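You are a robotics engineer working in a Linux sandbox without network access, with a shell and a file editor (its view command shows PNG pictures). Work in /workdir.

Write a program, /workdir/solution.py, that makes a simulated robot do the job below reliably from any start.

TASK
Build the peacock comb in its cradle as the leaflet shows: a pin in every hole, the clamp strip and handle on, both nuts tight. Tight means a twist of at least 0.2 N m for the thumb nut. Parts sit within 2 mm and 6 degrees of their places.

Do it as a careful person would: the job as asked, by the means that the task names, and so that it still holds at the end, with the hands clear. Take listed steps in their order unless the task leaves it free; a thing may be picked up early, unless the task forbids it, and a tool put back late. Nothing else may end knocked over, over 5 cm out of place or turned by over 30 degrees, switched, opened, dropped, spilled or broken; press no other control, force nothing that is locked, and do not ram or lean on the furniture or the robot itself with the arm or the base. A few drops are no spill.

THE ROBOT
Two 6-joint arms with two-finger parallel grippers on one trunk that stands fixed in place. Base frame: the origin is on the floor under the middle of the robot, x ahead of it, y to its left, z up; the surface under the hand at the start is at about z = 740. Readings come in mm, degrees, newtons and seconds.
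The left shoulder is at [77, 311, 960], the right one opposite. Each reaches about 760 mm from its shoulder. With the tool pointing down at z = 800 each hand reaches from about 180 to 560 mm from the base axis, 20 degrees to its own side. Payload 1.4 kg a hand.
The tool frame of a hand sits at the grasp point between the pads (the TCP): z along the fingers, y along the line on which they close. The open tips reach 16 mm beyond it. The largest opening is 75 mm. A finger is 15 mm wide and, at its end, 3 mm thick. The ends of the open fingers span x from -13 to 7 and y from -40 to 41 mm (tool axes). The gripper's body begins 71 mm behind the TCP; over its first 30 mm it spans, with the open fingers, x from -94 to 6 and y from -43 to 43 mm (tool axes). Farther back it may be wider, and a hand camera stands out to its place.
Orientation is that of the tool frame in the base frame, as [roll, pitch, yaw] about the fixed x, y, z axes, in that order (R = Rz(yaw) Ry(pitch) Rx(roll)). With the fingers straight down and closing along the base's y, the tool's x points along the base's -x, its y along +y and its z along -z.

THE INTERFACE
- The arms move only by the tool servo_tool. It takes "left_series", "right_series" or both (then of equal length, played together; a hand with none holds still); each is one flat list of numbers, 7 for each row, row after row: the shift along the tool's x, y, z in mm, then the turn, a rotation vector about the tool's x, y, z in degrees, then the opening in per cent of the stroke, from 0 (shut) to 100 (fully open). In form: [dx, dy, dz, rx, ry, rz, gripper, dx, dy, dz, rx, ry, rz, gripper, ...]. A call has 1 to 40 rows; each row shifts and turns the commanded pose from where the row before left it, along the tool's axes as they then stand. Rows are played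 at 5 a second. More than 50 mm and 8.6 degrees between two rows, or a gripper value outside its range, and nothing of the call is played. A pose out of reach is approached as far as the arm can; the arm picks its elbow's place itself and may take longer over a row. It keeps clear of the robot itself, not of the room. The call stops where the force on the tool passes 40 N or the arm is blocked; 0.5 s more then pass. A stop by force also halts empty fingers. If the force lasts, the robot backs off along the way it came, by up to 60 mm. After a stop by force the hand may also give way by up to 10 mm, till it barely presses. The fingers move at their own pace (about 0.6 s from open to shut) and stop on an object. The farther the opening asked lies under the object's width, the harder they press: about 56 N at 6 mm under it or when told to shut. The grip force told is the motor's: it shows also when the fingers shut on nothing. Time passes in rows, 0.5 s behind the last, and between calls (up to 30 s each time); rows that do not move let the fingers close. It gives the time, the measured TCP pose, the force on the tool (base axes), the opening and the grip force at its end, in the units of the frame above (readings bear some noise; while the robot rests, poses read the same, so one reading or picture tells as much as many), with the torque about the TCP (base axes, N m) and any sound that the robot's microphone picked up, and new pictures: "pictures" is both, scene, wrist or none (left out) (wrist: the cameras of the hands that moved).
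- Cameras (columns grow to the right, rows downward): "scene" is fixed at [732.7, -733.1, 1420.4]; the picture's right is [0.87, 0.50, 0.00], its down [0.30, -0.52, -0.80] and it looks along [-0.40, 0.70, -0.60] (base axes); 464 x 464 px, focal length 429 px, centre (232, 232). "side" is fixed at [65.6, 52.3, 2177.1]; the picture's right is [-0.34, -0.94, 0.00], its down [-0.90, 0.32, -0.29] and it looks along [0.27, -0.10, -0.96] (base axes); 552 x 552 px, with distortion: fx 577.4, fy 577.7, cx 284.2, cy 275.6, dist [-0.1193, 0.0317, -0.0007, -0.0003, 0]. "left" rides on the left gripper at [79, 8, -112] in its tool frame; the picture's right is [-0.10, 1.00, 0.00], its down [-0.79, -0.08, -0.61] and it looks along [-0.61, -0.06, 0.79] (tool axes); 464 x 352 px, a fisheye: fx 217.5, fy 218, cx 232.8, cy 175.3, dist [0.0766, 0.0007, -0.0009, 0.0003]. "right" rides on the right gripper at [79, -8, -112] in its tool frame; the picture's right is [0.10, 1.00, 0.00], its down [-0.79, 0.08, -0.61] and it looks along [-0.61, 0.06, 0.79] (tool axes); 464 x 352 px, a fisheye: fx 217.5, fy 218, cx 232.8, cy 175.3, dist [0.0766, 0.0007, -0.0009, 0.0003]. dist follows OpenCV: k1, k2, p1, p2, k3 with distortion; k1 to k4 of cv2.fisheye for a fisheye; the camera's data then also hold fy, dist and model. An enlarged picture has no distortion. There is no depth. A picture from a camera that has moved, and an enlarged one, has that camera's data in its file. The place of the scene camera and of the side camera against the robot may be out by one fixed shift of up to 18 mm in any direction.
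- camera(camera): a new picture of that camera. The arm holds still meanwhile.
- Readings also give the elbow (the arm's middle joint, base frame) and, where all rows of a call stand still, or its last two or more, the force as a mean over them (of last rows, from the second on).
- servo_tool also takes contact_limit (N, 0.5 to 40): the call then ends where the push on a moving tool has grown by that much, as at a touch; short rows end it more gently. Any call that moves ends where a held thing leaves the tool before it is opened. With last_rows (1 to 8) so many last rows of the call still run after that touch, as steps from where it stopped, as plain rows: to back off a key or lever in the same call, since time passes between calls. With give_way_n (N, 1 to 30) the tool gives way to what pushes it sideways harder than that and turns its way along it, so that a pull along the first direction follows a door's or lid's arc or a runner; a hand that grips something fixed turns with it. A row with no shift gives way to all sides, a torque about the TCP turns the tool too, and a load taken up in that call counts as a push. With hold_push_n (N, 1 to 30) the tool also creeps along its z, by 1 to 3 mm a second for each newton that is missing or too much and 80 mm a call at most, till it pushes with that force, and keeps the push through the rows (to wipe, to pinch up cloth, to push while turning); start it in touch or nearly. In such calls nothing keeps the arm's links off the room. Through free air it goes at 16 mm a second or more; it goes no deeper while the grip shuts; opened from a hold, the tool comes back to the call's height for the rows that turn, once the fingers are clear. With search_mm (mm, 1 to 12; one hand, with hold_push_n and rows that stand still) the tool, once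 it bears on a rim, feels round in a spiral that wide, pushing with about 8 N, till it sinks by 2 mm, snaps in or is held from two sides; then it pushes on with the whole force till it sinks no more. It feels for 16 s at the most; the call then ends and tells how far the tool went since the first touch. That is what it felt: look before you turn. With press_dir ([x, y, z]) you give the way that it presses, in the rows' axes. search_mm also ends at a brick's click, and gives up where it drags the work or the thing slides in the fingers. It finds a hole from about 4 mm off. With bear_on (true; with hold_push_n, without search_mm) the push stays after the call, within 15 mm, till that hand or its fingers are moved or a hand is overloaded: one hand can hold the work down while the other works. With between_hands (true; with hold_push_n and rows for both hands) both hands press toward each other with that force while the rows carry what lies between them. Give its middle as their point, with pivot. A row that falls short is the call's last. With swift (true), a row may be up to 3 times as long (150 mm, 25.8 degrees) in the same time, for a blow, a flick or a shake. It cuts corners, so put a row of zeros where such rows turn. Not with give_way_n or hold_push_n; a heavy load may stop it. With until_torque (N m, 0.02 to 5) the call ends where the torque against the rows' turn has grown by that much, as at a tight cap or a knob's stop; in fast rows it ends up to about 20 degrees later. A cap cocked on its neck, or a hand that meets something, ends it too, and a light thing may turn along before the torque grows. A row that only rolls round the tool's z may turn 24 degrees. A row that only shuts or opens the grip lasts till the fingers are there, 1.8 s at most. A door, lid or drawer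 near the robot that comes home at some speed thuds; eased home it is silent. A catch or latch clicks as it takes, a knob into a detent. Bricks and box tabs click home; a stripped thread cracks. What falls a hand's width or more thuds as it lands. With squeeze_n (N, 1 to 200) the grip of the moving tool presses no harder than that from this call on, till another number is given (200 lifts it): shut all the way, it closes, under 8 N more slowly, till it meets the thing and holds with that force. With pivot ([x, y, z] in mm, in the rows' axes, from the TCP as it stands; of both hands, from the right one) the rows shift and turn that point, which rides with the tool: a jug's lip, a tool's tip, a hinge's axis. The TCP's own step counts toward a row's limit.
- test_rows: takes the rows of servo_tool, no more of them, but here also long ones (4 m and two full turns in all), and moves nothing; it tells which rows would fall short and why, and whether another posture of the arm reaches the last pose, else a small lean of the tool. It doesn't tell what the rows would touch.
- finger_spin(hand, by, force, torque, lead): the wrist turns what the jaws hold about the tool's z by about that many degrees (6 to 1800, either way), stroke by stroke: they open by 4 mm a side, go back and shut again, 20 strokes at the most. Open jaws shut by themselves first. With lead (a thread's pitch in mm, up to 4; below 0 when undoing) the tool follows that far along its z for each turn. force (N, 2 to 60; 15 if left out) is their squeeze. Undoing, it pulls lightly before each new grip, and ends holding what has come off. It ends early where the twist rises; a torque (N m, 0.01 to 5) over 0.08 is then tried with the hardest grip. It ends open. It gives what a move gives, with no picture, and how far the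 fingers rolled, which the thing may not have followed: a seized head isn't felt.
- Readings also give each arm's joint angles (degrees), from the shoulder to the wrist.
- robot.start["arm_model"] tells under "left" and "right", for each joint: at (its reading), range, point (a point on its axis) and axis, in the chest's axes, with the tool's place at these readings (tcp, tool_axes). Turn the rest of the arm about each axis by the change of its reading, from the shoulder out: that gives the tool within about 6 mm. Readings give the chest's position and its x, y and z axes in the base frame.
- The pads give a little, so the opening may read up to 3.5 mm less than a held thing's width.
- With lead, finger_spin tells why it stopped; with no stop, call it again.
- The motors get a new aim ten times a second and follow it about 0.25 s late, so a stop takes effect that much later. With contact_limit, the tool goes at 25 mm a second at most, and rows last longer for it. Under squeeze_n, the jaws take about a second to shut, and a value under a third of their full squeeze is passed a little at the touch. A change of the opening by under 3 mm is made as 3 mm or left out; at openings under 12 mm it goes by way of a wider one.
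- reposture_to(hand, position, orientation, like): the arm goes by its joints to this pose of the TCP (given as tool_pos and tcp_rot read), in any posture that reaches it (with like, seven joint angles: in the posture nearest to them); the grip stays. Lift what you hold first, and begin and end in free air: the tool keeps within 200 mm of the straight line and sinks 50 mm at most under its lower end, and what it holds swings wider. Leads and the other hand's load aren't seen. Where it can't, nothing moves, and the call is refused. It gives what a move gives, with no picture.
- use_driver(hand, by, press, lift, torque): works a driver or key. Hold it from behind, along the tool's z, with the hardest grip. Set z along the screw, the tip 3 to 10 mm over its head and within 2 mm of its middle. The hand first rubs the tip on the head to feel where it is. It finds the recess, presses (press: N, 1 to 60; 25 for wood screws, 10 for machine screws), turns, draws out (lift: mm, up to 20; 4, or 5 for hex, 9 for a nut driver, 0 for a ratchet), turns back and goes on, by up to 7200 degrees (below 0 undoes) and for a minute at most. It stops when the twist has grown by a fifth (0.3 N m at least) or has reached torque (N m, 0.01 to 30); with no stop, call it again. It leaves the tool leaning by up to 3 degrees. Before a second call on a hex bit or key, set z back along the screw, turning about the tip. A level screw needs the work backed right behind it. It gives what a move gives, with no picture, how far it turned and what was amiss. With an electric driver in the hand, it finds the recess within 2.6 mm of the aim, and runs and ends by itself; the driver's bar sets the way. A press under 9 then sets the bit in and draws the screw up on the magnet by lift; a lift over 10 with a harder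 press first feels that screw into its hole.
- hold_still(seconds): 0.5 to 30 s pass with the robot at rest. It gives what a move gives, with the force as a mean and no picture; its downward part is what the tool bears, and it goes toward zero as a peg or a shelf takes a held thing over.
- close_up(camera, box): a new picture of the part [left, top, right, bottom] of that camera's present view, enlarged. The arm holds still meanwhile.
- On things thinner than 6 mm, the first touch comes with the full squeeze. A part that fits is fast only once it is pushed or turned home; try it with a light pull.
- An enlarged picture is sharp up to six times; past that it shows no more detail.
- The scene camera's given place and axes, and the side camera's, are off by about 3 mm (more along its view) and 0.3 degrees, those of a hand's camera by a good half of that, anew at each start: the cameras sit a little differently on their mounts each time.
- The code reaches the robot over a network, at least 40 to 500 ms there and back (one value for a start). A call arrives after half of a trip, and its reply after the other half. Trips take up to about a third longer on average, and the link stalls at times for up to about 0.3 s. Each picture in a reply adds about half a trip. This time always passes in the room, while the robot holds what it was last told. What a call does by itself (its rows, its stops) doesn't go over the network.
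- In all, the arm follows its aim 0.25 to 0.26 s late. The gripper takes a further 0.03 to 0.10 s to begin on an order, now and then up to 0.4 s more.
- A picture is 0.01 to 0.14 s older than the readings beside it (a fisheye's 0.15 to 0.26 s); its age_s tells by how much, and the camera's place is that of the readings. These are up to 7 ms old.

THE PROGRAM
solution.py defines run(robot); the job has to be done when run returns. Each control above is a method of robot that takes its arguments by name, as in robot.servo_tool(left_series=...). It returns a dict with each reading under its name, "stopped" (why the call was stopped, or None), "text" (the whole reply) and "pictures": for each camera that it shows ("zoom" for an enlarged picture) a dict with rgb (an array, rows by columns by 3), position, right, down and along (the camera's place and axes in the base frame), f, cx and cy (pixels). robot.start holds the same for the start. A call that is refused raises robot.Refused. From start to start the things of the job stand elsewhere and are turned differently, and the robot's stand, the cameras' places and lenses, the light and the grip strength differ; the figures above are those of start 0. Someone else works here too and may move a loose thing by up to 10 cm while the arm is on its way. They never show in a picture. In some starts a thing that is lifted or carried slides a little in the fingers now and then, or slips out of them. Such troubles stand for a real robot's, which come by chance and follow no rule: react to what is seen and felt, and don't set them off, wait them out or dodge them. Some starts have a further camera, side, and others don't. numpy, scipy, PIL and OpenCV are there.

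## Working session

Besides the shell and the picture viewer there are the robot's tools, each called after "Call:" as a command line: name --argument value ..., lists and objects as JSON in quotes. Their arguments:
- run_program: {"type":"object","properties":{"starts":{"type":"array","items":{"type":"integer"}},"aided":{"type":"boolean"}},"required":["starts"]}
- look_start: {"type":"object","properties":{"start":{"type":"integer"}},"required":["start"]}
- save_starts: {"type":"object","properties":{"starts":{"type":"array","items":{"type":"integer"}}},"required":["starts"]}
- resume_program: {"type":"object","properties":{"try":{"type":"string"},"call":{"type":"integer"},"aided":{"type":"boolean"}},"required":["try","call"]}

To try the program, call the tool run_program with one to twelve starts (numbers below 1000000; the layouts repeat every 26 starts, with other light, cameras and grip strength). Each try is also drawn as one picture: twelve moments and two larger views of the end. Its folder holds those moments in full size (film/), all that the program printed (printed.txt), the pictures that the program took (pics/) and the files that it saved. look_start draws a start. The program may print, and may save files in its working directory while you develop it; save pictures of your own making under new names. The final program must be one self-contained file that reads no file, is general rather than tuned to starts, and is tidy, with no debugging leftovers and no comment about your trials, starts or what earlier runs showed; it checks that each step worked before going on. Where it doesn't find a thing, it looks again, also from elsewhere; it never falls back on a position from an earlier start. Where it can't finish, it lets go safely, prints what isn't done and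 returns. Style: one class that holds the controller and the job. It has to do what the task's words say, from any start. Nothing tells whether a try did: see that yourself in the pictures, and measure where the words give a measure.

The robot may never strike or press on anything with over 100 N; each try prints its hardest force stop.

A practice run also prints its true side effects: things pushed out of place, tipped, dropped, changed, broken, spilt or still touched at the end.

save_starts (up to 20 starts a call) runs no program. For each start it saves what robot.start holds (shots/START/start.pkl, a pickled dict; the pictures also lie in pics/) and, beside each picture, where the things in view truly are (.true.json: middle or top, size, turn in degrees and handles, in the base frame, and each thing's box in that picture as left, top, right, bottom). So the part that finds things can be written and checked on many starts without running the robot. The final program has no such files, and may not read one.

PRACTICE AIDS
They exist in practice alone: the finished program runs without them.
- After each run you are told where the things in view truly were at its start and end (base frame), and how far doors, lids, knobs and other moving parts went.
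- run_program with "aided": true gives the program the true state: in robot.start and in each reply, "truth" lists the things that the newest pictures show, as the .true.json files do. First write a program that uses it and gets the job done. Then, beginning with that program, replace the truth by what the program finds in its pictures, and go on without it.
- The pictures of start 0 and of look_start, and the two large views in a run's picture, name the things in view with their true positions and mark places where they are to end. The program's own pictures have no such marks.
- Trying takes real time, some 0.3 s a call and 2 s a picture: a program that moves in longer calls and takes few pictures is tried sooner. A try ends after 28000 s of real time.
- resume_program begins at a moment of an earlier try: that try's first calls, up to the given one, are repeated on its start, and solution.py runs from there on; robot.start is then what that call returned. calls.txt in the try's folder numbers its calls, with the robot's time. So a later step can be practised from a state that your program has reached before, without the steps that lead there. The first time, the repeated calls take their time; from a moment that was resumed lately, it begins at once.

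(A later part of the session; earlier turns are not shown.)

```bash
cd /workdir && cat src/a_core.py src/b_kit.py src/c_vision.py
```

```text
"""Builds the peacock comb: eight pins, the clamp strip, the handle and two thumb nuts.

The arms' readings are too coarse for this, so the hand cameras are used as the measure: shapes of
the kit are fitted to the edges in their pictures. All poses are 4 x 4 matrices in mm. The kit frame
has its origin on the floor under the middle of the comb bar, y along the bar and z up.
"""
from contextlib import suppress
from functools import lru_cache
from itertools import product
from types import SimpleNamespace

import cv2
import numpy as np
from scipy.spatial import ConvexHull
from scipy.spatial.distance import cdist
from scipy.spatial.transform import Rotation

X, Y, Z = np.eye(3)
DEG = np.pi / 180


# ---------------------------------------------------------------- poses

def unit(v):
    return v / (np.linalg.norm(v, axis=-1, keepdims=True) + 1e-12)


def frame(p=(0, 0, 0), R=None):
    T = np.eye(4)
    T[:3, 3] = p
    if R is not None:
        T[:3, :3] = R
    return T


def spin(vector):
    """Rotation matrix of a rotation vector in degrees."""
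    return Rotation.from_rotvec(np.asarray(vector, float) * DEG).as_matrix()


def turn_of(R):
    """Rotation vector, in degrees, of a rotation matrix."""
    return Rotation.from_matrix(R).as_rotvec() / DEG


def inv(T):
    return frame(-T[:3, :3].T @ T[:3, 3], T[:3, :3].T)


def at(T, points):
    return np.asarray(points, float) @ T[:3, :3].T + T[:3, 3]


def nudge(step, pivot):
    """The motion that turns by step[3:] about the pivot and shifts by step[:3]."""
    R = spin(step[3:])
    return frame(pivot + step[:3] - R @ pivot, R)


def between(A, B, pivot):
    """The step that takes pose A to pose B, about the pivot."""
    D = B @ inv(A)
    return np.r_[at(D, pivot) - pivot, turn_of(D[:3, :3])]


def lean(heading, pitch):
    """Tool axes with the fingers pitched from straight down toward the heading."""
    return spin(Z * heading) @ spin(-Y * pitch) @ np.diag([-1.0, 1.0, -1.0])


def spread(shift, turn, axes=np.eye(3)):
    """Covariance of a step with these deviations along and about the given axes."""
    A = np.kron(np.eye(2), axes)
    return A @ np.diag(np.r_[np.broadcast_to(shift, 3), np.broadcast_to(turn, 3)] ** 2) @ A.T


# ---------------------------------------------------------------- shapes

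UNKNOWN, MAPLE, PLY, TABLE, WALNUT, HOLE, RED, BRASS, STEEL, ROBOT = range(10)
SHADE = np.array([0, 1, 1, -1, -1, -1, -1, 0, 0, -1])


def solid(points, material, flank=None):
    """A convex solid: its face planes with their materials, and its edges cut into short pieces."""
    points = np.asarray(points, float)
    hull = ConvexHull(points)
    pieces = []
    for i, (corners, others) in enumerate(zip(hull.simplices, hull.neighbors)):
        for k, j in enumerate(others):
            m, n = hull.equations[i, :3], hull.equations[j, :3]
            if i < j and m @ n < 0.9999:
                a, b = points[np.delete(corners, k)]
                cuts = np.linspace(a, b, int(np.linalg.norm(b - a) / 6) + 2)
                pieces += [(p, q, m, n) for p, q in zip(cuts, cuts[1:])]
    middle = (points.min(0) + points.max(0)) / 2
    planes = np.unique(hull.equations.round(5), axis=0)
    return SimpleNamespace(planes=planes, edges=np.array(pieces), points=points,
                           middle=middle, radius=np.linalg.norm(points - middle, axis=1).max(),
                           materials=np.where(planes[:, 2] > 0.9, material, flank or material))


def block(xs, ys, zs, material, flank=None):
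    return solid([(x, y, z) for x in xs for y in ys for z in zs], material, flank)


def turned(profile, material, place=(0, 0, 0), axes=np.eye(3), sides=24):
    """A convex solid of revolution from (radius, height) pairs."""
    angles = np.arange(sides) * 2 * np.pi / sides
    grow = 2 / (1 + np.cos(np.pi / sides))
    points = [(grow * r * np.cos(a), grow * r * np.sin(a), z) for r, z in profile for a in angles]
    return solid(at(frame(place, axes), points), material)


def shape(solids):
    edges, points = np.concatenate([s.edges for s in solids]), np.concatenate([s.points for s in solids])
    return SimpleNamespace(solids=solids, edges=edges, points=points, marks=np.unique(np.r_[points, edges[:, 0]], axis=0),
                           low=points.min(0), high=points.max(0))


def clearance(body, T, scene, least=20.0):
    """The least distance from a shape to the (shape, pose) pairs, if under the given one."""
    for other, S in scene:
        M = inv(S) @ T
        for a, b, motion in ((body, other, M), (other, body, inv(M))):
            marks = at(motion, a.marks)
            marks = marks[((marks > b.low - 20) & (marks < b.high + 20)).all(1)]
            for s in b.solids if len(marks) else ():
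                least = min(least, (marks @ s.planes[:, :3].T + s.planes[:, 3]).max(1).min())
    return least


def cast(origin, rays, scene):
    """Distance, material and face normal where each ray first meets the (shape, pose) pairs."""
    reach = np.full(len(rays), np.inf)
    material = np.zeros(len(rays), int)
    normal = np.zeros((len(rays), 3))
    for body, T in scene:
        o, d = at(inv(T), origin), rays @ T[:3, :3]
        for s in body.solids:
            c = s.middle - o
            near = np.flatnonzero(c @ c - (d @ c) ** 2 < s.radius ** 2)
            if not len(near):
                continue
            slope = d[near] @ s.planes[:, :3].T + 1e-12
            t = -(s.planes[:, :3] @ o + s.planes[:, 3]) / slope
            entries = np.where(slope < 0, t, -np.inf)
            enter = entries.max(1)
            hit = (enter < np.where(slope > 0, t, np.inf).min(1)) & (enter > 0) & (enter < reach[near])
            reach[near[hit]] = enter[hit]
            face = entries[hit].argmax(1)
            material[near[hit]] = s.materials[face]
            normal[near[hit]] = s.planes[face, :3] @ T[:3, :3].T
    return reach, material, normal


# ---------------------------------------------------------------- the kit's measures

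TABLE_TOP, BOARD_TOP, BAR_TOP, STUD_TOP = 740.0, 753.0, 808.8, 846.3
SKID_TOP, RACK_TOP = 761.0, 807.0
BOARD_X, BOARD_Y, TABLE_EDGE = (-180.0, 119.6), (-410.0, 410.0), -240.0
IN_FRONT = (480.0, 0.0, 0.0)
SIDES = {'left': 1, 'right': -1}
NEAR_ROW = [(-11.0, y) for y in (77.0, 33.0, -11.0, -55.0)]
FAR_ROW = [(11.0, y) for y in (-77.0, -33.0, 11.0, 55.0)]
RACK_X, RACK_Y = 20.0, (200.0, 242.0, 284.0, 326.0)
STUD_Y = 108.0
PIN_HEAD, PIN_SHANK = 12.0, 50.0
STRIP_THICK, FOOT_THICK, NUT_HIGH, NUT_WIDE = 8.0, 3.0, 15.0, 26.0
GRIP_HEIGHT = 34.0
STRIP_SEAT = BAR_TOP + PIN_HEAD
HANDLE_SEAT = STRIP_SEAT + STRIP_THICK
NUT_SEAT = HANDLE_SEAT + FOOT_THICK
THREAD_TOP, THREAD_PITCH = 838.0, 1.0
NUT_CLEAR = 38.0
NUT_STEP = 8
SIGHT_PLAY = 0.6
SNUG, TIGHT = 0.12, 0.33
LAY_BYS = [(-105, y) for y in range(-270, 271, 90)] + [(-55, -280), (-55, 280)]
LOOKOUTS = [((-190, 190, 1000), -8, 16), ((-70, 300, 1000), -20, 22), ((-200, 90, 930), 10, 10), ((-150, 400, 950), -30, 16)]


def bore(radius, x, y, z):
    return turned([(radius, -0.02), (radius, 0.02)], HOLE, (x, y, z), sides=16)


def kit_shape():
    solids = [block(BOARD_X, BOARD_Y, (TABLE_TOP, BOARD_TOP), PLY, TABLE),
              block((-21, 21), (-125, 125), (795, BAR_TOP), MAPLE)]
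    for s in (1, -1):
        solids += [block((-30, 30), (94 * s, 136 * s), (BOARD_TOP, 795), WALNUT),
                   block((-30, 30), (125.5 * s, 136 * s), (795, 803.7), WALNUT),
                   block((-30, -21.5), (94 * s, 125.5 * s), (795, 803.7), WALNUT),
                   block((21.5, 30), (94 * s, 125.5 * s), (795, 803.7), WALNUT),
                   block((8, 32), (175 * s, 351 * s), (793, RACK_TOP), WALNUT),
                   block((8, 32), (175 * s, 185 * s), (BOARD_TOP, 793), WALNUT),
                   block((8, 32), (341 * s, 351 * s), (BOARD_TOP, 793), WALNUT),
                   block((-120, -90), (200 + 66 * s, 200 + 74 * s), (BOARD_TOP, SKID_TOP), MAPLE),
                   turned([(3, BAR_TOP), (3, 841.5), (1, STUD_TOP)], STEEL, (0, STUD_Y * s, 0), sides=16)]
    return shape(solids)


def finger_solids(gap, sections):
    """Both fingers between cross-sections, each given as its z, its front and back x and its thickness at these."""
    def corners(side, z, front, back, *thickness):
        return [(x, side * (y + gap / 2), z) for x, thick in zip((front, back), thickness) for y in (0, thick)]
    return [solid([c for section in part for c in corners(side, *section)], ROBOT) for side in (1, -1) for part in sections]


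FINGER_END = [(16.1, 5.2, -6.5, 1.1, 1.1), (12, 7.3, -9.7, 1.8, 1.8), (-14.1, 7.3, -30.3, 6.33, 2)]
FINGER_ROOT = [FINGER_END[-1], (-66, 7.3, -71.3, 28, 2)]
FINGER_WAIST = [(-14.1, 7.3, -32, 6.33, 6), (-38, 7.3, -58, 16, 13)]
FINGER_HEEL = [FINGER_WAIST[-1], (-52, 7.3, -96, 22, 20), (-68, 7.3, -96, 25, 23)]


@lru_cache(maxsize=None)
def hand_shape(gap):
    """The fingers, the gripper's body, the wrist and the camera, in the tool frame."""
    return shape(finger_solids(gap, (FINGER_END, FINGER_WAIST, FINGER_HEEL))
                 + [block((-98, 6), (-48, 48), (-101, -66), ROBOT), block((-78, -10), (-34, 34), (-200, -101), ROBOT),
                    block((6, 93), (-22, 22), (-132, -97), ROBOT)])


KIT = kit_shape()
COMB = shape(KIT.solids[1:])
DESK = shape([block((TABLE_EDGE, 500), (-700, 700), (700, TABLE_TOP), TABLE)])
PIN = shape([turned([(6, 0), (6, PIN_HEAD - 0.7), (5.3, PIN_HEAD)], BRASS),
             turned([(0.25, -PIN_SHANK), (1, 4 - PIN_SHANK), (1, 0)], STEEL, sides=12)])
STRIP = shape([block((-19, 19), (-125, 125), (0, STRIP_THICK), WALNUT)]
              + [bore(3.75, 0, STUD_Y * s, STRIP_THICK) for s in (1, -1)])
HANDLE = shape([block((-11, 11), (63 * s, 121 * s), (0, FOOT_THICK), BRASS) for s in (1, -1)]
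               + [block((-11, 11), (63 * s, 66 * s), (FOOT_THICK, 44), BRASS) for s in (1, -1)]
               + [turned([(7, -63), (10, -35), (10.7, 0), (10, 35), (7, 63)], RED, (0, 0, GRIP_HEIGHT), spin(X * 90))]
               + [bore(3.5, 0, STUD_Y * s, FOOT_THICK) for s in (1, -1)])
NUT = shape([turned([(12.8, 5), (12.8, NUT_HIGH - 1), (12.2, NUT_HIGH)], BRASS, sides=32), turned([(7.5, 0), (7.5, 5)], BRASS),
             bore(3.1, 0, 0, NUT_HIGH)])


def ground(points):
    x, y = points[..., 0], points[..., 1]
    return np.where((x > BOARD_X[0]) & (x < BOARD_X[1]) & (np.abs(y) < BOARD_Y[1]), BOARD_TOP, TABLE_TOP)


def lies_low(T):
    """Tells whether a part lies on the ground rather than in a rack or on the comb."""
    return T[2, 3] < RACK_TOP - 10


def grip(point, pad, heading, pitch, roll=0.0):
    """The tool's pose against a thing when the pad point (tool frame) lies at its point."""
    R = spin(Y * roll) @ lean(heading, pitch)
    return frame(point - R @ np.asarray(pad, float), R)


def way_out(T):
    """The way up between the jaws of a tool at this pose."""
    return unit(Z - T[2, 1] * T[:3, 1])


def tilted(*tilts):
    """Turns of a part, from pairs of a tilt and the number of directions in which it is wanted."""
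    return [spin(Z * a) @ spin(Y * tilt) for tilt, count in tilts for a in np.arange(count) * 360 / count]


def lying(kind, R, place):
    """The pose of a part, turned so, with its middle over a place and its lowest point level with it."""
    return frame(place - np.r_[(R @ kind.middle)[:2], (kind.body.points @ R[2]).min()], R)


# What is known of each kind of part.
#   material, middle, size: the patch that shows best
#   rests, lifts: how it may be found lying, and how high over the ground
#   shifts, stray: places along its length to be tried, and how far a guess may be out in place and turn
#   weight, width, turns: its weight in N, the jaws' opening on it, and the turns that leave it the same
#   openings: the jaws' opening round it, in the open and in a tight spot
#   grips, spare_grips: holds with their costs, for putting it in place and for laying it down anew
#   lays, leeway: how to lay it down (the best way first), and tilts from which it falls that way
#   entry, leads: its height when it meets the comb, and the points that meet it
STUDS = np.array([(0, STUD_Y * s, 0) for s in (1, -1)])
ENDWISE, ALL_ROUND = tilted((0, 2)), tilted((0, 24))
PAD = np.array([1, 0, 11.5])
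PINS = SimpleNamespace(
    name='pin', body=PIN, material=BRASS, middle=Z * 6, size=(13, 13),
    rests=tilted((84, 24), (180, 1)), lifts=(0,), shifts=(0,), stray=(3.7, 10),
    weight=0.13, width=12, openings=(26, 20), turns=ALL_ROUND, round=True, entry=BAR_TOP + PIN_SHANK, leads=np.array([-Z * PIN_SHANK]),
    grips=[(((p - 36) / 12) ** 2, grip(Z * 7.5, (1.5, 0, 12), 0, p)) for p in range(24, 61, 6)]
    + [(1 + (p - 48) / 12, grip(Z * 8.8, (-1.2, 0, 13), 0, p)) for p in range(48, 67, 6)],
    spare_grips=[(0, grip(Z * 6.5, (-1, 0, 12.5), 0, p)) for p in range(-165, 181, 15)],
    lays=(tilted((84, 12)),), leeway=(0, 15, -15, 30, -30))
STRIPS = SimpleNamespace(
    name='clamp strip', body=STRIP, material=WALNUT, middle=Z * 4, size=(246, 38),
    rests=tilted((0, 1), (15, 2)), lifts=(0, 4, 8), shifts=range(-72, 73, 18), stray=((6, 6, 1.5), (1.5, 1.5, 3)),
    weight=0.7, width=38, openings=(54, 46), turns=ENDWISE, round=False, entry=STUD_TOP, leads=STUDS,
    grips=[(((p - 24) / 12) ** 2 + (y / 20) ** 2 + (d - 9) / 2, grip((0, y, 4), (0, 0, d), -90, p))
           for p in range(12, 49, 6) for y in (0, 15, 30) for d in (9, 13, 15)],
    spare_grips=[((y / 20) ** 2 + (d - 9) / 2, grip((0, y, 4), (0, 0, d), -90, p))
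                 for p in range(-12, 49, 12) for y in (-40, 0, 40) for d in (9, 13, 15)],
    lays=([spin(Z * a) for a in (-15, 0, 15)],), leeway=(0,))
HANDLES = SimpleNamespace(
    name='handle', body=HANDLE, material=RED, middle=Z * GRIP_HEIGHT, size=(124, 20),
    rests=tilted((0, 1), (25, 2), (65, 2), (90, 2), (115, 2)), lifts=(0,), shifts=range(-36, 37, 18), stray=(6, (3, 10, 3)),
    weight=1.25, width=20, openings=(38, 28), turns=ENDWISE, round=False, entry=STUD_TOP, leads=STUDS,
    grips=[(((p - 24) / 12) ** 2 + (y / 20) ** 2 + (r / 20) ** 2, grip((0, y, GRIP_HEIGHT), (0, 0, 6), -90, p, r))
           for p in range(12, 49, 6) for y in (0, 15) for r in (-30, -15, 0, 15, 30)]
    + [(2 + (d - 6) / 5 + ((p - 15) / 20) ** 2, grip(Z * GRIP_HEIGHT, (0, 0, d), -90, p, side * r))
       for p in (0, 15, 30) for side in (1, -1) for r in range(45, 90, 7) for d in (6, 11)],
    spare_grips=[((d - 6) / 4 + (p / 30) ** 2, grip(Z * GRIP_HEIGHT, (0, 0, d), -90, p, r))
                 for p in (-12, 0, 15, 30) for r in range(-140, 141, 10) for d in (6, 11)],
    lays=([spin(Z * a) for a in (-30, 0, 30)], tilted((90, 2))), leeway=(0, 6, -6, 12, -12))
NUTS = SimpleNamespace(
    name='thumb nut', body=NUT, material=BRASS, middle=Z * 9, size=(24, 24),
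    rests=tilted((0, 1), (25, 6), (50, 10), (90, 12), (135, 6), (180, 1)), lifts=(0,), shifts=(0,), stray=(3.7, 10),
    weight=0.42, width=25.6, openings=(42, 31), turns=ALL_ROUND, round=True, entry=STUD_TOP, leads=np.zeros((1, 3)),
    grips=[(((p - 22) / 12) ** 2, grip(Z * 10, PAD, 0, p)) for p in range(16, 66, 6)],
< truncated lines 314-348 >
...  s = x * x + y * y
            scale = 1 + s * (k1 + s * (k2 + s * k3))
            x, y = (x * scale + 2 * p1 * x * y + p2 * (s + 2 * x * x),
                    y * scale + 2 * p2 * x * y + p1 * (s + 2 * y * y))
    return np.where(seen[..., None], np.stack([x, y], -1) * view.f + view.centre, -1e4)


def inside(view, pixels, margin=2):
    return ((pixels > margin) & (pixels < view.size - 1 - margin)).all(-1)


def sample(image, pixels):
    """Interpolated picture values at an array of pixels (rows by columns by 2)."""
    return cv2.remap(image, pixels.astype(np.float32), None, cv2.INTER_LINEAR, borderMode=cv2.BORDER_REPLICATE)


def outline(view, body, T, others=(), spacing=3.0):
    """Points on the edges of a shape that should show in the view, with the kind of each edge."""
    eye = view.pose[:3, 3]
    a, b, m, n = np.moveaxis(body.edges, 1, 0)
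    to_eye = at(inv(T), eye) - a
    front_m, front_n = (m * to_eye).sum(1) > 0, (n * to_eye).sum(1) > 0
    keep = (front_m != front_n) | (front_m & ((m * n).sum(1) < 0.5))
    a, b = at(T, a[keep]), at(T, b[keep])
    ua, ub = project(view, a), project(view, b)
    keep = (inside(view, ua) | inside(view, ub)) & (np.minimum(ua, ub) > -9e3).all(1)
    a, b, length = a[keep], b[keep], np.linalg.norm(ub - ua, axis=1)[keep] + 1e-9
    marks = np.arange(spacing / 2, length.sum(), spacing)
    k = np.searchsorted(np.cumsum(length), marks)
    points = b[k] + (a[k] - b[k]) * ((np.cumsum(length)[k] - marks) / length[k])[:, None]
    along = unit(b[k] - a[k])
    rays = unit(points - eye)
    across = unit(np.cross(rays, along))
    aside = across * 1.0 / view.f[0]
    reach, material, normal = cast(eye, unit(np.r_[rays - aside, rays + aside, rays]), [(body, T), *others])
    material, normal = material.reshape(3, -1)[:2], normal.reshape(3, -1, 3)
    visible = reach[2 * len(rays):] > np.linalg.norm(points - eye, axis=1) - 0.5
    same = material[0] == material[1]
    fold = (normal[0] * normal[1]).sum(1) < 0.7
    sign = (SHADE[material[1]] - SHADE[material[0]]) // 2 * (SHADE[material].prod(0) != 0)
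    weight = np.where(sign != 0, 1.0, np.where(same, 0.4, 0.7))
    keep = visible & (~same | fold) & inside(view, project(view, points))
    return SimpleNamespace(points=points[keep], along=along[keep], across=across[keep], sign=sign[keep],
                           weight=weight[keep], material=material.T[keep])


def normals(view, points, along, across):
    """Pixels of edge points, and the picture's direction across each edge."""
    u = project(view, points)
    t = unit(project(view, points + along * 0.1) - u)
    n = np.stack([-t[..., 1], t[..., 0]], -1)
    side = ((project(view, points + across * 0.1) - u) * n).sum(-1, keepdims=True)
    return u, n * np.sign(side)


def edge_candidates(view, line, u, n, reach, count=4):
    """The strongest steps in the picture across each edge point: offsets in pixels, and strengths."""
    offsets = np.arange(-reach - 2, reach + 2.5, 1.0)
    t = np.stack([-n[:, 1], n[:, 0]], 1)
    pixels = u[:, None] + n[:, None] * offsets[:, None]
    profile = sum(sample(view.smooth, pixels + t[:, None] * s) for s in (-1, 0, 1)) / 3
    step = (profile[:, 2:] - profile[:, :-2]) / 2
    slope = np.where(line.sign[:, None] != 0, step.mean(2) * line.sign[:, None], np.sqrt((step ** 2).mean(2)))
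    slope = np.maximum(slope, 0) * inside(view, pixels[:, 1:-1], 1)
    before, here, after = slope[:, :-2], slope[:, 1:-1], slope[:, 2:]
    contrast = here / (profile[:, 2:-2].mean(2) + 15)
    strength = np.where((here >= before) & (here > after), contrast ** 2 / (contrast ** 2 + 0.06 ** 2), 0)
    place = offsets[2:-2] + (after - before) / (2 * np.maximum(2 * here - before - after, 1e-6))
    brass = np.log((profile[..., 1] + 6) / (profile[..., 2] + 6)) + np.maximum(0, profile[..., 1] - 225) / 40
    toward = np.diff((line.material == BRASS).astype(int))
    strength *= np.where(toward != 0, 0.55 + 0.45 * np.tanh(toward * (brass[:, 4:] - brass[:, :-4]) / 0.1 - 0.5), 1)
    best = np.argsort(-strength * (1 + 0.1 * contrast), axis=1)[:, :count]
    return np.take_along_axis(np.clip(place, -99, 99), best, 1), np.take_along_axis(strength, best, 1)


def fit(views, body, T, cov, pivot=None, others=(), spacing=3.0, passes=(10, 4, 2), guess=None, starts=24):
    """Moves a shape from pose T, within the covariance, onto the edges in the views.

    The result has the pose, its covariance, and the share of the expected edges that was found:
    of all, and of those that fix the shape in its least supported direction.
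    """
    pivot = T[:3, 3].copy() if pivot is None else pivot
    prior, T = T, T if guess is None else guess
    stiffness = np.linalg.inv(cov + np.eye(6) * 1e-8)
    random = np.random.default_rng(0)
    result = SimpleNamespace(pose=T, cov=cov, found=0.0, weakest=0.0, count=0, support=0.0)
    for index, reach in enumerate(passes):
        rows = []
        base = between(prior, T, pivot)
        moved = pivot + base[:3]
        for view in views:
            line = outline(view, body, T, [*others, *view.hidden], spacing)
            if len(line.points):
                u, n = normals(view, line.points, line.along, line.across)
                slide = np.stack([((project(view, line.points + e * 0.05) - u) * n).sum(1) / 0.05 for e in (X, Y, Z)], 1)
                rows.append((np.c_[slide, np.cross(line.points - moved, slide) * DEG], line.weight,
                             line.weight * min(1.0, view.faith / len(u)), *edge_candidates(view, line, u, n, reach)))
        if not rows:
            return result
        J, weight, trust, place, strength = (np.concatenate(c) for c in zip(*rows))
        steps = np.zeros((1, 6))
        if index == 0:
            tries = random.multivariate_normal(np.zeros(6), cov, starts)
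            size = np.sqrt(((tries @ J.T) ** 2).mean(1, keepdims=True))
            steps = np.r_[steps, tries * np.minimum(1, 0.5 * reach / (size + 1e-9))]
        for width in np.geomspace(max(0.3 * reach, 0.8), max(0.1 * reach, 0.6), 8):
            miss = place - (steps @ J.T)[:, :, None]
            match = strength * np.exp(-0.5 * (miss / width) ** 2)
            pull = trust[:, None] * match / (match.sum(2, keepdims=True) + 0.25) / width ** 2
            H = np.einsum('mn,ni,nj->mij', pull.sum(2), J, J, optimize=True) + stiffness
            steps = np.linalg.solve(H, ((pull * place).sum(2) @ J - stiffness @ base)[:, :, None])[:, :, 0]
        total = steps + base
        score = np.log1p(match.sum(2) / 0.25) @ trust - 0.5 * ((total @ stiffness) * total).sum(1)
        best = score.argmax()
        T = nudge(steps[best], moved) @ T
        hits = match[best].max(1)
        expected, met = ((J[:, :3].T * w) @ J[:, :3] + 1e-6 * np.eye(3) for w in (weight, weight * hits))
        result = SimpleNamespace(pose=T, cov=np.linalg.inv(H[best]), found=hits @ weight / weight.sum(), count=len(J),
                                 weakest=np.linalg.eigvals(np.linalg.solve(expected, met)).real.min(), support=hits @ weight)
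    return result


def edge_maps(view, blur):
    """How near each pixel is to a step of brightness (12 directions) or of colour (12 more)."""
    if blur not in view.maps:
        level = cv2.GaussianBlur(view.rgb.mean(2), (0, 0), 1.5) + 15
        gx, gy = (cv2.Sobel(view.smooth, cv2.CV_32F, *d) / 8 / level[:, :, None] for d in ((1, 0), (0, 1)))
        steps = [gx * np.cos(a) + gy * np.sin(a) for a in np.arange(12) * np.pi / 6]
        full = np.sqrt((gx ** 2 + gy ** 2).mean(2))
        maps = []
        for step in [np.maximum(s.mean(2), 0) for s in steps] + [np.sqrt((s ** 2).mean(2)) for s in steps]:
            strength = (step ** 2 / (step ** 2 + 0.08 ** 2) * (step > 0.88 * full)).astype(np.float32)
            near = cv2.GaussianBlur(cv2.dilate(strength, np.ones((blur | 1,) * 2, np.uint8)), (0, 0), blur / 2)
            maps.append(near - 0.7 * cv2.blur(near, (8 * blur + 1,) * 2))
        view.maps[blur] = np.array(maps)
    return view.maps[blur]


def rate(view, line, motions, blur):
    """How well an outline lies on the picture's edges after each of many rigid motions."""
    scores = []
    for M in np.array_split(motions, len(motions) * len(line.points) // 200000 + 1):
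        R = M[:, :3, :3].transpose(0, 2, 1)
        u, n = normals(view, line.points @ R + M[:, None, :3, 3], line.along @ R, line.across @ R)
        angle = np.arctan2(n[..., 1], n[..., 0]) + np.pi * (line.sign < 0)
        kind = np.round(angle / (np.pi / 6)).astype(int) % 12 + 12 * (line.sign == 0)
        seen = inside(view, u)
        column, row = np.moveaxis(np.round(u).astype(int) * seen[..., None], -1, 0)
        scores.append((edge_maps(view, blur)[kind, row, column] * seen) @ line.weight)
    return np.concatenate(scores)


def search(views, body, T, cov, pivot, others=(), spacing=6.0, count=3000, blurs=(6, 4, 3), keep=4):
    """The few best poses of a shape within a wide covariance, by trying many."""
    random = np.random.default_rng(0)
    lines = [outline(v, body, T, [*others, *v.hidden], spacing) for v in views]
    steps = random.multivariate_normal(np.zeros(6), cov, count)
    for index, blur in enumerate(blurs):
        if index:
            parents = np.repeat(steps[:count // 100], 30, 0)
            steps = np.r_[steps[:count // 100], parents + random.multivariate_normal(np.zeros(6), cov, len(parents)) * 0.35 ** index]
        motions = np.tile(np.eye(4), (len(steps), 1, 1))
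        motions[:, :3, :3] = spin(steps[:, 3:])
        motions[:, :3, 3] = pivot + steps[:, :3] - motions[:, :3, :3] @ pivot
        order = np.argsort(-sum(rate(v, line, motions, blur) for v, line in zip(views, lines)))
        steps, motions = steps[order], motions[order]
    return [M @ T for M in motions[:keep]]


# Shares of a shape's edges that count as a sighting where it is expected, anywhere, and beyond doubt.
BARELY_SEEN, WELL_SEEN, CLEARLY_SEEN = 0.16, 0.25, 0.33
CELL = 3.0
FLOOR_PLAN = np.moveaxis(np.mgrid[-237:150:CELL, -540:540:CELL], 0, -1)


def tints(view, scene):
    """A picture laid flat on the work surface: where it is bare as far as known, and where a part's colour shows there."""
    points = np.dstack([FLOOR_PLAN, cv2.blur(ground(FLOOR_PLAN), (5, 5)) + 8])
    eye, pixels = view.pose[:3, 3], project(view, points)
    _, material, normal = cast(eye, unit(points - eye).reshape(-1, 3), [*scene, *view.hidden])
    material = np.where(normal[:, 2] > 0.9, material, UNKNOWN).reshape(points.shape[:2]) * inside(view, pixels)
    r, g, b = np.moveaxis(np.log(sample(view.smooth, pixels) + 6), 2, 0)
    colour = np.dstack([g - b, r - g, (r + g) / 2])
    odd, bare = np.zeros(colour.shape), np.zeros(material.shape)
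    for zone in (PLY, TABLE):
        mask = cv2.erode((material == zone).astype(np.uint8), np.ones((2, 2))).astype(float)
        usual = (colour * mask[..., None]).sum((0, 1)) / (mask.sum() + 1e-9)
        for size in (0.5, 0.35, 0.25):
            plain = mask / (1 + (np.linalg.norm((colour - usual) * (3, 3, 1), axis=2) / size) ** 4)
            usual = cv2.GaussianBlur(colour * plain[..., None], (0, 0), 12) / (cv2.GaussianBlur(plain, (0, 0), 12)[..., None] + 1e-9)
        odd += (colour - usual) * mask[..., None]
        bare += mask
    yellow, red, light = np.moveaxis(odd, 2, 0)
    shares = {BRASS: np.maximum((yellow - 0.1) / 0.35, (light - 0.15) / 0.2 * (red < 0)),
              RED: (red - yellow - 0.15) / 0.4, WALNUT: (-light - 0.2) / 0.3 * (yellow < 0.1)}
    return points, bare, {material: np.clip(share, 0, 1) for material, share in shares.items()}


def spots(view, scene, kind, count):
    """The likeliest places of a kind of part in a picture: score, the camera, a point on the ray and a heading."""
    points, bare, shares = tints(view, scene)
    length, width = kind.size
    n = int(length / CELL / 2) + 4
    cells = np.moveaxis(np.mgrid[-n:n + 1, -n:n + 1], 0, -1) * CELL
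    headings = [0] if kind.round else range(0, 180, 4)
    scores = []
    for heading in headings:
        x, y = np.moveaxis(cells @ spin(Z * heading)[:2, :2], -1, 0)
        beyond = np.hypot(x, np.maximum(np.abs(y) - (length - width) / 2, 0)) - width / 2
        core, seen, rim = (cv2.filter2D(image, -1, mask / mask.sum(), borderType=cv2.BORDER_CONSTANT) for image, mask in (
            (shares[kind.material], beyond < 0), (bare, beyond < 0), (shares[kind.material], (beyond > 5) & (beyond < 11))))
        scores.append(core / (0.25 + 0.75 * seen) - rim)
    best, heading, result = np.max(scores, 0), np.argmax(scores, 0), []
    for _ in range(count):
        k = np.unravel_index(best.argmax(), best.shape)
        result.append(SimpleNamespace(score=best[k], eye=view.pose[:3, 3], point=points[k], heading=headings[heading[k]]))
        best[np.linalg.norm(points - points[k], axis=2) < 10 + length / 2] = 0
    return result


def distinct(places):
    """The likely spots from the best down, each place once."""
    kept = []
    for spot in sorted(places, key=lambda spot: -spot.score):
        if spot.score > 0.3 and all(np.linalg.norm(spot.point - other.point) > 14 for other in kept):
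            kept.append(spot)
    return kept[:7]


def rest_poses(kind, spot):
    """The ways in which a part may lie with its patch on a spot's ray."""
    poses, ray = [], spot.point - spot.eye
    for R, lift in product(spin(Z * spot.heading) @ kind.rests, kind.lifts):
        level = ground(spot.point) + lift
        middle = spot.eye + ray * (at(lying(kind, R, Z * level), kind.middle)[2] - spot.eye[2]) / ray[2]
        poses.append(lying(kind, R, np.r_[middle[:2], level]))
    return poses


def fit_part(views, kind, T, cov, others, pivot=None, passes=(30, 10, 4), guess=None):
    """Fits a part. A round one has no turn about its axis; a long one is judged by its ends where two views allow."""
    if kind.round:
        flat = np.eye(6)
        flat[3:, 3:] -= np.outer(T[:3, 2], T[:3, 2])
        cov = flat @ cov @ flat
    seen = fit(views, kind.body, T, cov, at(T, kind.middle) if pivot is None else pivot, others, 4, passes, guess)
    seen.merit = seen.found if kind.round or len(views) < 2 else seen.weakest
    return seen


def fit_any(views, kind, poses, others):
    """The best fit of a resting part from several rough poses; its merit falls if it seems to float or hardly shows."""
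    def attempt(T, passes, guess=None):
        seen = fit_part(views, kind, T, spread(*kind.stray, T[:3, :3]), others, passes=passes, guess=guess)
        afloat = max(0, abs(clearance(kind.body, seen.pose, others)) - 1) * lies_low(T)
        seen.merit *= (0.92 + 0.08 * seen.pose[2, 2]) / (1 + (afloat / 4) ** 2)
        seen.merit *= np.clip((seen.count - 10) / 40, 0, 1) * (at(seen.pose, kind.middle)[0] > TABLE_EDGE)
        return seen
    rough = sorted(((attempt(T, (30, 10)), T) for T in poses), key=lambda pair: -pair[0].merit)
    return max((attempt(T, (10, 4, 4), seen.pose) for seen, T in rough[:8]), key=lambda seen: seen.merit)
```

```bash
cd /workdir && cat src/d_arm.py src/e_ctrl.py
```

```text
# ---------------------------------------------------------------- the arm's chain

JOINTS = [0, 1, 3, 4, 5, 6]
STROKE = 75.0


def read_pose(reply, name):
    return frame(reply[name + '_tool_pos'], Rotation.from_euler('xyz', reply[name + '_tcp_rot'], degrees=True).as_matrix())


def make_chain(model, chest):
    return SimpleNamespace(
        zero=np.array(model['at'])[JOINTS], limits=np.array(model['range'])[JOINTS],
        points=np.array(model['point'])[JOINTS] + chest, axes=unit(np.array(model['axis'])[JOINTS]),
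        tool=frame(np.array(model['tcp']) + chest, Rotation.from_matrix(np.array(model['tool_axes']).T).as_matrix()))


def forward(chain, q):
    """Tool pose, its step for one degree of each joint, and the points on the joints' axes."""
    T, points, axes = np.eye(4), [], []
    for R, point, axis in zip(spin(chain.axes * (q - chain.zero)[:, None]), chain.points, chain.axes):
        points.append(at(T, point))
        axes.append(T[:3, :3] @ axis)
        T = T @ frame(point - R @ point, R)
    T = T @ chain.tool
    return T, np.r_[np.cross(axes, T[:3, 3] - np.array(points)).T * DEG, np.array(axes).T], np.array(points)


def inverse(chain, goal, q, margin=0.0):
    """Joint angles for a tool pose, from a guess; and by how much they miss it."""
    weight = np.array([1, 1, 1, 4, 4, 4.0])
    low, high = chain.limits[:, 0] + margin, chain.limits[:, 1] - margin
    low[2] = max(low[2], 5 * margin)
    last = np.inf
    for _ in range(40):
        T, J, _ = forward(chain, q)
        miss = between(T, goal, T[:3, 3]) * weight
        if abs(np.linalg.norm(miss) - last) < 0.01 or np.linalg.norm(miss) < 0.01:
            break
        last = np.linalg.norm(miss)
        J = J * weight[:, None]
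        q = np.clip(q + np.linalg.solve(J.T @ J + (0.01 + 1.5e-4 * last ** 2) * np.eye(6), J.T @ miss), low, high)
    return q, np.linalg.norm(miss)


def swing(start, end, arch=0.0):
    """Postures on the joints' own way, eased at both ends and arched upward by the shoulder."""
    count = int((np.abs(end - start).max() + 2 * arch) / 3.5) + 3
    return [start + (end - start) * (1 - np.cos(a)) / 2 - np.eye(6)[1] * arch * np.sin(a) for a in np.linspace(0, np.pi, count + 1)[1:]]


def skeleton(chain, q):
    """Points along the arm's links, the hand and its camera."""
    T, _, points = forward(chain, q)
    joints = np.r_[points[1:4], at(T, [(-44, 0, -200), (-44, 0, -100), (0, 0, 0), (90, 0, -112)])]
    return np.linspace(joints[:-1], joints[1:], 6, axis=1).reshape(-1, 3)


def trunk_room(chain, q):
    """How much nearer the arm may come to the trunk's beam and mast; the wrist needs more room than the hand."""
    x, y, z = skeleton(chain, q)[6:].T
    beam = np.hypot(np.maximum(x - 110, 0), np.maximum(z - 900, 0)) - np.repeat([110, 110, 100, 80, 80], 6)
    return min(beam.min(), np.hypot(x, y).min() - 175)


def torques(chain, q):
    """Roughly what gravity puts on each joint, in N m."""
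    T, J, points = forward(chain, q)
    places = [points[0], points[1:3].mean(0), points[2:4].mean(0), points[4], points[5], at(T, (-44, 0, -90))]
    weights = np.outer([0, 1.2, 1.3, 0.45, 0.4, 0.7], -9.81e-3 * Z)
    return np.array([np.cross(places[j:] - points[j], weights[j:]).sum(0) @ J[3:, j] for j in range(6)])


# What the readings miss is learnt as seven blocks of six numbers: the joints' zero errors, their sag,
# their play and their scale errors, then a step of the base, one of the tool and a passing rest.
ERROR_START = np.r_[np.zeros(12), -0.16, -0.05, -0.03, 0, -0.05, -0.03, np.zeros(24)]
PASSING = np.array([0.5, 0.5, 0.5, 0.12, 0.12, 0.12])
ERROR_SPREAD = np.r_[[2.5] * 6, 0.1, 0.15, 0.15, 0.6, 0.6, 0.6, [0.04] * 6, [0.4] * 6,
                     9, 9, 3, 0.3, 0.3, 0.8, 2, 2, 2, 0.3, 0.3, 0.3, PASSING]
MID_POSTURE = np.array([0, 40, 85, 40, 90, 0])
PLAY = 0.3

# The lag of a joint behind its command: a bias, its growth with load, the friction band, and a
# passing part for either direction.
DRAG_START = np.array([[0, 0, band, 0, 0] for band in (0.26, 0.88, 0.46, 0.44, 0.34, 0.39)], float)
DRAG_SPREAD = np.array([0.2, 0.03, 0.15, 0.12, 0.12])
SCATTER = np.array([0.1, 0.15, 0.25, 0.27, 0.15, 0.13])
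LEAST_STEP = np.array([0.06, 0.2, 0.2, 0.35, 0.25, 0.25])

# Degrees by which each joint gives under one N m.
GIVE = np.array([0.72, 0.72, 0.72, 5.7, 5.7, 5.7])


def true_pose(hand, q, slack):
    """The tool's pose in the kit frame at these readings, and its slopes by joints and by errors."""
    zero, sag, play, scale, base, mount, rest = hand.error.reshape(7, 6)
    load, swing = torques(hand.chain, q), (q - MID_POSTURE) / 50
    T, J, _ = forward(hand.chain, q + zero + sag * load + play * slack + scale * swing)
    B = nudge(base, BAR_TOP * Z) @ hand.to_kit
    T = B @ T @ nudge(mount, np.zeros(3))
    J = np.kron(np.eye(2), B[:3, :3]) @ J
    lever = np.eye(6)
    lever[:3, 3:] = np.cross(np.eye(3), T[:3, 3] - BAR_TOP * Z).T * DEG
    slopes = np.c_[J, J * load, J * slack, J * swing, lever, np.kron(np.eye(2), T[:3, :3]), np.eye(6)]
    return nudge(rest, T[:3, 3]) @ T, J, slopes


def drag_terms(chain, q, sense):
    return np.c_[np.ones(6), torques(chain, q), sense, sense > 0, sense < 0]


def droop(hand, q):
    """How far the hand's load pulls each joint off its command."""
    return -GIVE * hand.load.kind.weight * forward(hand.chain, q)[1][2] / DEG / 1000 if hand.load else np.zeros(6)


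def demands(T, points, across, up, turn, slide=-Z):
    """Weights on a step of the tool: the points may miss by so many mm, if they can still slide there."""
    rows = [np.c_[np.zeros((3, 3)), np.eye(3) / turn]]
    for point in np.atleast_2d(points):
        moves = np.c_[np.eye(3), np.cross(np.eye(3), point - T[:3, 3]).T * DEG]
        rows += [(moves[:2] - np.outer(slide[:2] / slide[2], moves[2])) / across, moves[2:] / up]
    return np.concatenate(rows)


# ---------------------------------------------------------------- the controller and the job

class Unfinished(Exception):
    """A step that could not be done."""


class CombBuilder:

    def __init__(self, robot):
        self.robot = robot
        self.reply = robot.start
        racked = [(PINS, frame((RACK_X, y * side, RACK_TOP))) for side in (1, -1) for y in RACK_Y]
        self.things = [SimpleNamespace(kind=kind, pose=pose, last=None, guess=None, merit=0.0, misses=[], loose=True, idle=[],
                                       opening=kind.openings[0])
                       for kind, pose in [(STRIPS, None), (HANDLES, None), (NUTS, None), (NUTS, None), *racked]]
        chest = np.array(robot.start['chest position'], float)
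        self.hands = []
        for name, side in SIDES.items():
            chain = make_chain(robot.start['arm_model'][name], chest)
            read = read_pose(robot.start, name)
            eye = inv(read) @ make_view(robot.start['pictures'][name]).pose
            self.hands.append(SimpleNamespace(
                name=name, side=side, chain=chain, q=chain.zero, slack=np.zeros(6), aim=read, astray=False,
                gap=STROKE, opening=100.0, to_kit=inv(frame(IN_FRONT)), load=None, grip=None, nut=None, troubles=[],
                view=None, eye=eye, eye_as_read=eye, error=ERROR_START.copy(), error_cov=np.diag(ERROR_SPREAD ** 2),
                drag=DRAG_START.copy(), drag_cov=np.tile(np.diag(DRAG_SPREAD ** 2), (6, 1, 1))))
        self.take_readings(robot.start)

    # ------------------------------------------------------------ readings

    def take_readings(self, reply):
        self.reply = reply
        for hand in self.hands:
            hand.gap = reply[hand.name + '_finger_gap']
            self.note_pose(hand, read_pose(reply, hand.name), np.array(reply[hand.name + '_joint angles'], float)[JOINTS])

    def note_pose(self, hand, read, q):
        """Refines the joint angles by the tool's pose as read."""
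        T, J, _ = forward(hand.chain, q)
        weight = 1 / np.array([0.08, 0.08, 0.08, 0.04, 0.04, 0.04])
        miss = between(T, read, T[:3, 3]) * weight
        self.follow(hand, q + np.linalg.lstsq(np.r_[J * weight[:, None], np.eye(6) / 0.05], np.r_[miss, np.zeros(6)], rcond=None)[0])
        self.carry(hand)

    def carry(self, hand):
        if hand.load:
            hand.load.pose = self.pose(hand) @ hand.grip

    def follow(self, hand, q):
        """Notes a change of the joints: it takes up their play, and what was learnt in passing fades."""
        hand.slack = np.clip(hand.slack + (q - hand.q) / (PLAY / 2), -1, 1)
        travel = np.abs(q - hand.q)
        keep = np.r_[np.ones(36), np.full(6, np.exp(-np.linalg.norm(travel) / 30))]
        hand.error = hand.error * keep
        hand.error_cov = hand.error_cov * np.outer(keep, keep) + np.diag((1 - keep ** 2) * ERROR_SPREAD ** 2)
        keep = np.r_[1, 1, 1, np.full(2, np.exp(-np.linalg.norm(travel) / 15))]
        hand.drag = hand.drag * keep
        hand.drag_cov = hand.drag_cov * np.outer(keep, keep) + np.diag((1 - keep ** 2) * DRAG_SPREAD ** 2)
        hand.q = q

    def pose(self, hand):
        return true_pose(hand, hand.q, hand.slack)[0]

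    def doubt(self, hand):
        """The covariance of the tool's pose."""
        slopes = true_pose(hand, hand.q, hand.slack)[2]
        return slopes @ hand.error_cov @ slopes.T

    # ------------------------------------------------------------ moving

    def posture(self, hand, goal, q=None, margin=2.0):
        """Readings at which the tool truly stands at the goal, and by how much they miss it."""
        q = hand.q if q is None else q
        for _ in range(3):
            T = true_pose(hand, q, hand.slack)[0]
            q, miss = inverse(hand.chain, forward(hand.chain, q)[0] @ inv(T) @ goal, q, margin)
            if miss > 40:
                break
        return q, miss

    def solve(self, hand, goal, margin=2.0):
        """The posture for a pose anywhere, or None if it is out of reach."""
        facing = self.heading(hand, goal[:3, 3]) * hand.chain.axes[0, 2]
        q, miss = self.posture(hand, goal, np.r_[facing, MID_POSTURE[1:]], margin)
        return q if miss < 0.5 and trunk_room(hand.chain, q) > 3 * margin else None

    def line(self, hand, goal, step=15.0, start=None):
        """Postures along the straight way to the goal, as far as the arm reaches."""
        q = hand.q if start is None else start
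        T = true_pose(hand, q, hand.slack)[0]
        way = between(T, goal, T[:3, 3])
        count = int(max(np.linalg.norm(way[:3]) / step, np.linalg.norm(way[3:]) / 5)) + 1
        path = []
        for share in np.arange(1, count + 1) / count:
            q, miss = self.posture(hand, nudge(way * share, T[:3, 3]) @ T, q)
            if miss > 1.5:
                break
            path.append(q)
        return path

    def play(self, hand, path=(), gap=None, picture=False, free=True):
        """Takes the joints along a path, leading each by its friction and play; tells whether all of it ran."""
        if hand.astray and len(path):
            self.reset_aim(hand)
        if gap is not None:
            hand.opening = float(np.clip(100 * gap / STROKE, 0, 100))
        path = np.array([hand.q, *path])
        steps = np.diff(path, axis=0)
        senses = np.sign(steps) * (np.abs(steps).sum(0) > 0.7 * LEAST_STEP)
        stages = [(path[0], 0.8 * senses[0])] if len(steps) else []
        aims = []
        for q, sense in stages + list(zip(path[1:], senses)):
            lead = (drag_terms(hand.chain, q, sense) * hand.drag).sum(1) - droop(hand, q)
            lead += hand.error[12:18] * (hand.slack - np.sign(sense)) * (sense != 0)
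            command = np.clip(q + lead, *hand.chain.limits.T)
            aims.append(forward(hand.chain, command)[0])
        start = hand.q
        for q in path[1:-1]:
            self.follow(hand, q)
        ran = self.send(hand, aims, picture)
        if ran and free and len(steps):
            self.learn_drag(hand, command, senses[-1] * (np.abs(path[-1] - start) > 0.7 * LEAST_STEP))
        return ran

    def send(self, hand, aims, picture):
        """Plays a series of commanded poses; tells whether all of it ran."""
        rows = []
        for aim in aims:
            step = inv(hand.aim) @ aim
            for left in range(int(max(np.linalg.norm(step[:3, 3]) / 45, np.linalg.norm(turn_of(step[:3, :3])) / 8)) + 1, 0, -1):
                # The robot takes rows in tenths of a mm and hundredths of a degree.
                step = inv(hand.aim) @ aim
                shift, turn = np.round(step[:3, 3] / left, 1), np.round(turn_of(step[:3, :3]) / left, 2)
                rows.append([*shift, *turn, hand.opening])
                hand.aim = hand.aim @ frame(shift, spin(turn))
        rows += [[0, 0, 0, 0, 0, 0, hand.opening]] * (4 if picture else 2)
        hand.view = None
        while rows:
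            series, rows = rows[:40], rows[40:]
            reply = self.robot.servo_tool(**{hand.name + '_series': [float(v) for row in series for v in row]},
                                          pictures='wrist' if picture and not rows else 'none')
            short = bool(reply['stopped']) or 'out of reach' in reply['text']
            if short:
                break
        self.take_readings(reply)
        hand.astray |= short
        self.other(hand).astray |= bool(reply['stopped'])
        if hand.name in reply.get('pictures', {}):
            hand.view = self.place_view(hand, reply['pictures'][hand.name])
        self.check_loads()
        return not short

    def check_loads(self):
        for hand in self.hands:
            if hand.load and hand.gap < 1:
                thing, hand.load = hand.load, None
                thing.pose = None
                raise Unfinished(f'the {thing.kind.name} slipped out of the fingers')

    def reset_aim(self, hand):
        """Sets the commanded pose anew, which a stop leaves unknown."""
        hand.aim = read_pose(self.reply, hand.name)
        angles = Rotation.from_matrix(hand.aim[:3, :3]).as_euler('xyz', degrees=True)
        with suppress(self.robot.Refused):
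            self.take_readings(self.robot.reposture_to(hand=hand.name, position=hand.aim[:3, 3].tolist(), orientation=angles.tolist(),
                                                       like=list(self.reply[hand.name + '_joint angles'])))
            hand.astray = bool(self.reply['stopped'])
        hand.drag_cov[:, 0, 0] += DRAG_SPREAD[0] ** 2

    def learn_drag(self, hand, command, sense):
        """Learns from a free move how the joints lag."""
        terms, lag = drag_terms(hand.chain, hand.q, sense), command + droop(hand, hand.q) - hand.q
        for j in np.flatnonzero(sense):
            gain = hand.drag_cov[j] @ terms[j]
            variance = terms[j] @ gain + SCATTER[j] ** 2
            surprise = np.clip(lag[j] - terms[j] @ hand.drag[j], -0.6, 0.6)
            hand.drag[j] += gain * surprise / variance
            hand.drag_cov[j] -= np.outer(gain, gain) / variance

    def trim(self, hand, goal, weigh, tries=8):
        """Brings the tool to the goal with the fewest joints, till the weighed miss is under 1; gives that miss."""
        choices = (np.arange(1, 64)[:, None] >> np.arange(6)) & 1
        misses, drag = [], hand.drag.copy()
        for _ in range(tries):
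            T, J, _ = true_pose(hand, hand.q, hand.slack)
            miss, slopes = weigh @ between(T, goal, T[:3, 3]), weigh @ J
            misses.append(np.linalg.norm(miss))
            if misses[-1] < 1:
                break
            if len(misses) > 3 and min(misses[-3:]) > max(2, 0.8 * misses[-4]):
                # Something is in the way, so the lag just learnt was no friction.
                hand.drag = drag
                break
            best = (np.inf, None)
            for chosen in choices:
                A = slopes * chosen
                step = np.linalg.solve(A.T @ A + 0.02 * np.eye(6), A.T @ miss)
                step = np.sign(step) * np.maximum(np.abs(step), LEAST_STEP) * chosen
                cost = np.sum((miss - slopes @ step) ** 2) + np.sum((A * SCATTER) ** 2)
                best = min(best, (cost, tuple(step)))
            if best[0] > 0.8 * miss @ miss:
                break
            step = np.array(best[1])
            count = int(np.abs(step).max() / 1.0) + 1
            self.play(hand, [hand.q + step * (k + 1) / count for k in range(count)])
        T = self.pose(hand)
        return np.linalg.norm(weigh @ between(T, goal, T[:3, 3]))

    # ------------------------------------------------------------ looking

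    def other(self, hand):
        return self.hands[hand is self.hands[0]]

    def scenery(self, *left_out):
        """Shapes and poses of all parts whose place is known, and of the table."""
        return [(DESK, np.eye(4))] + [(t.kind.body, t.pose) for t in self.things if t.pose is not None and not any(t is o for o in left_out)]

    def scene(self, *left_out):
        return [(KIT, np.eye(4))] + self.scenery(*left_out)

    def outer_shape(self, hand):
        return hand_shape(round(hand.gap)), self.pose(hand)

    def place_view(self, hand, picture, enlarged=False):
        """Places a hand's picture by the kit's edges in it; this also corrects the hand's pose."""
        view = make_view(picture)
        self.note_pose(hand, view.pose @ inv(hand.eye_as_read), hand.q)
        T, _, slopes = true_pose(hand, hand.q, hand.slack)
        view.pose, view.hidden = T @ hand.eye, [self.outer_shape(h) for h in (hand, self.other(hand))]
        view.faith = 12 if enlarged else 150
        cov = self.doubt(hand) + spread(0.25, 0.06)
        pivot, others = T[:3, 3], self.scenery()
        seen = fit([view], KIT, np.eye(4), cov, pivot, others, *((5, (20, 6)) if enlarged else ()))
        if not enlarged and (seen.found < 0.35 or np.trace(cov[:3, :3]) > 30):
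            for guess in search([view], KIT, np.eye(4), cov + spread(3, 1), pivot, others, keep=2):
                other = fit([view], KIT, np.eye(4), cov, pivot, others, guess=guess)
                seen = other if other.support > seen.support else seen
        view.sure = seen.found > 0.3 and seen.count > (30 if enlarged else 50)
        if view.sure:
            gain = hand.error_cov @ slopes.T @ np.linalg.inv(cov)
            hand.error = hand.error + gain @ between(T, inv(seen.pose) @ T, pivot)
            hand.error_cov = hand.error_cov - gain @ (cov - seen.cov) @ gain.T
            view.pose = inv(seen.pose) @ view.pose
            view.hidden[0] = (view.hidden[0][0], inv(seen.pose) @ T)
            self.carry(hand)
        log('   look#%d' % self.robot.n, hand.name[0], 'zoom' if enlarged else 'wide', between(T, inv(seen.pose) @ T, pivot), 'found %.2f n %d' % (seen.found, seen.count), '' if view.sure else 'UNSURE')
        return view

    def look(self, hand):
        if hand.view is None:
            hand.view = self.place_view(hand, self.robot.camera(camera=hand.name)['pictures'][hand.name])
        return hand.view

    def zoom(self, hand, points, margin=8):
        """An enlarged picture round these points, or None if they are out of sight."""
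        view = self.look(hand)
        pixels = project(view, np.asarray(points, float))
        pixels = pixels[inside(view, pixels)]
        if not len(pixels):
            return None
        half = np.clip(np.ptp(pixels, axis=0).max() / 2 + margin, 39, 170)
        middle = np.clip((pixels.min(0) + pixels.max(0)) / 2, half, view.size - half)
        box = [int(round(v)) for v in (*(middle - half), *(middle + half))]
        return self.place_view(hand, self.robot.close_up(camera=hand.name, box=box)['pictures']['zoom'], True)

    def find_kit(self, camera):
        """Finds the kit roughly, by a fixed camera; tells whether it shows there."""
        T, middle = frame(IN_FRONT), 780 * Z
        view = make_view(self.robot.camera(camera=camera)['pictures'][camera])
        guesses = search([view], KIT, T, spread((60, 90, 4), (0.2, 0.2, 10)), at(T, middle), [(DESK, T)], count=12000, blurs=(8, 5, 3))
        seen = max((fit([view], KIT, T, spread(8, (0.3, 0.3, 1)), at(T, middle), [(DESK, T)]) for T in guesses), key=lambda seen: seen.support)
        log('kit', at(seen.pose, middle), turn_of(seen.pose[:3, :3]), seen.found)
        for hand in self.hands:
            hand.to_kit = inv(frame(at(seen.pose, middle) * (1, 1, 0), spin(turn_of(seen.pose[:3, :3]) * Z)))
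        return seen.found > 0.35

    def heading(self, hand, point):
        """The direction from the shoulder to a point."""
        x, y, _ = np.asarray(point) - at(hand.to_kit, hand.chain.points[0])
        return np.arctan2(y, x) / DEG
```

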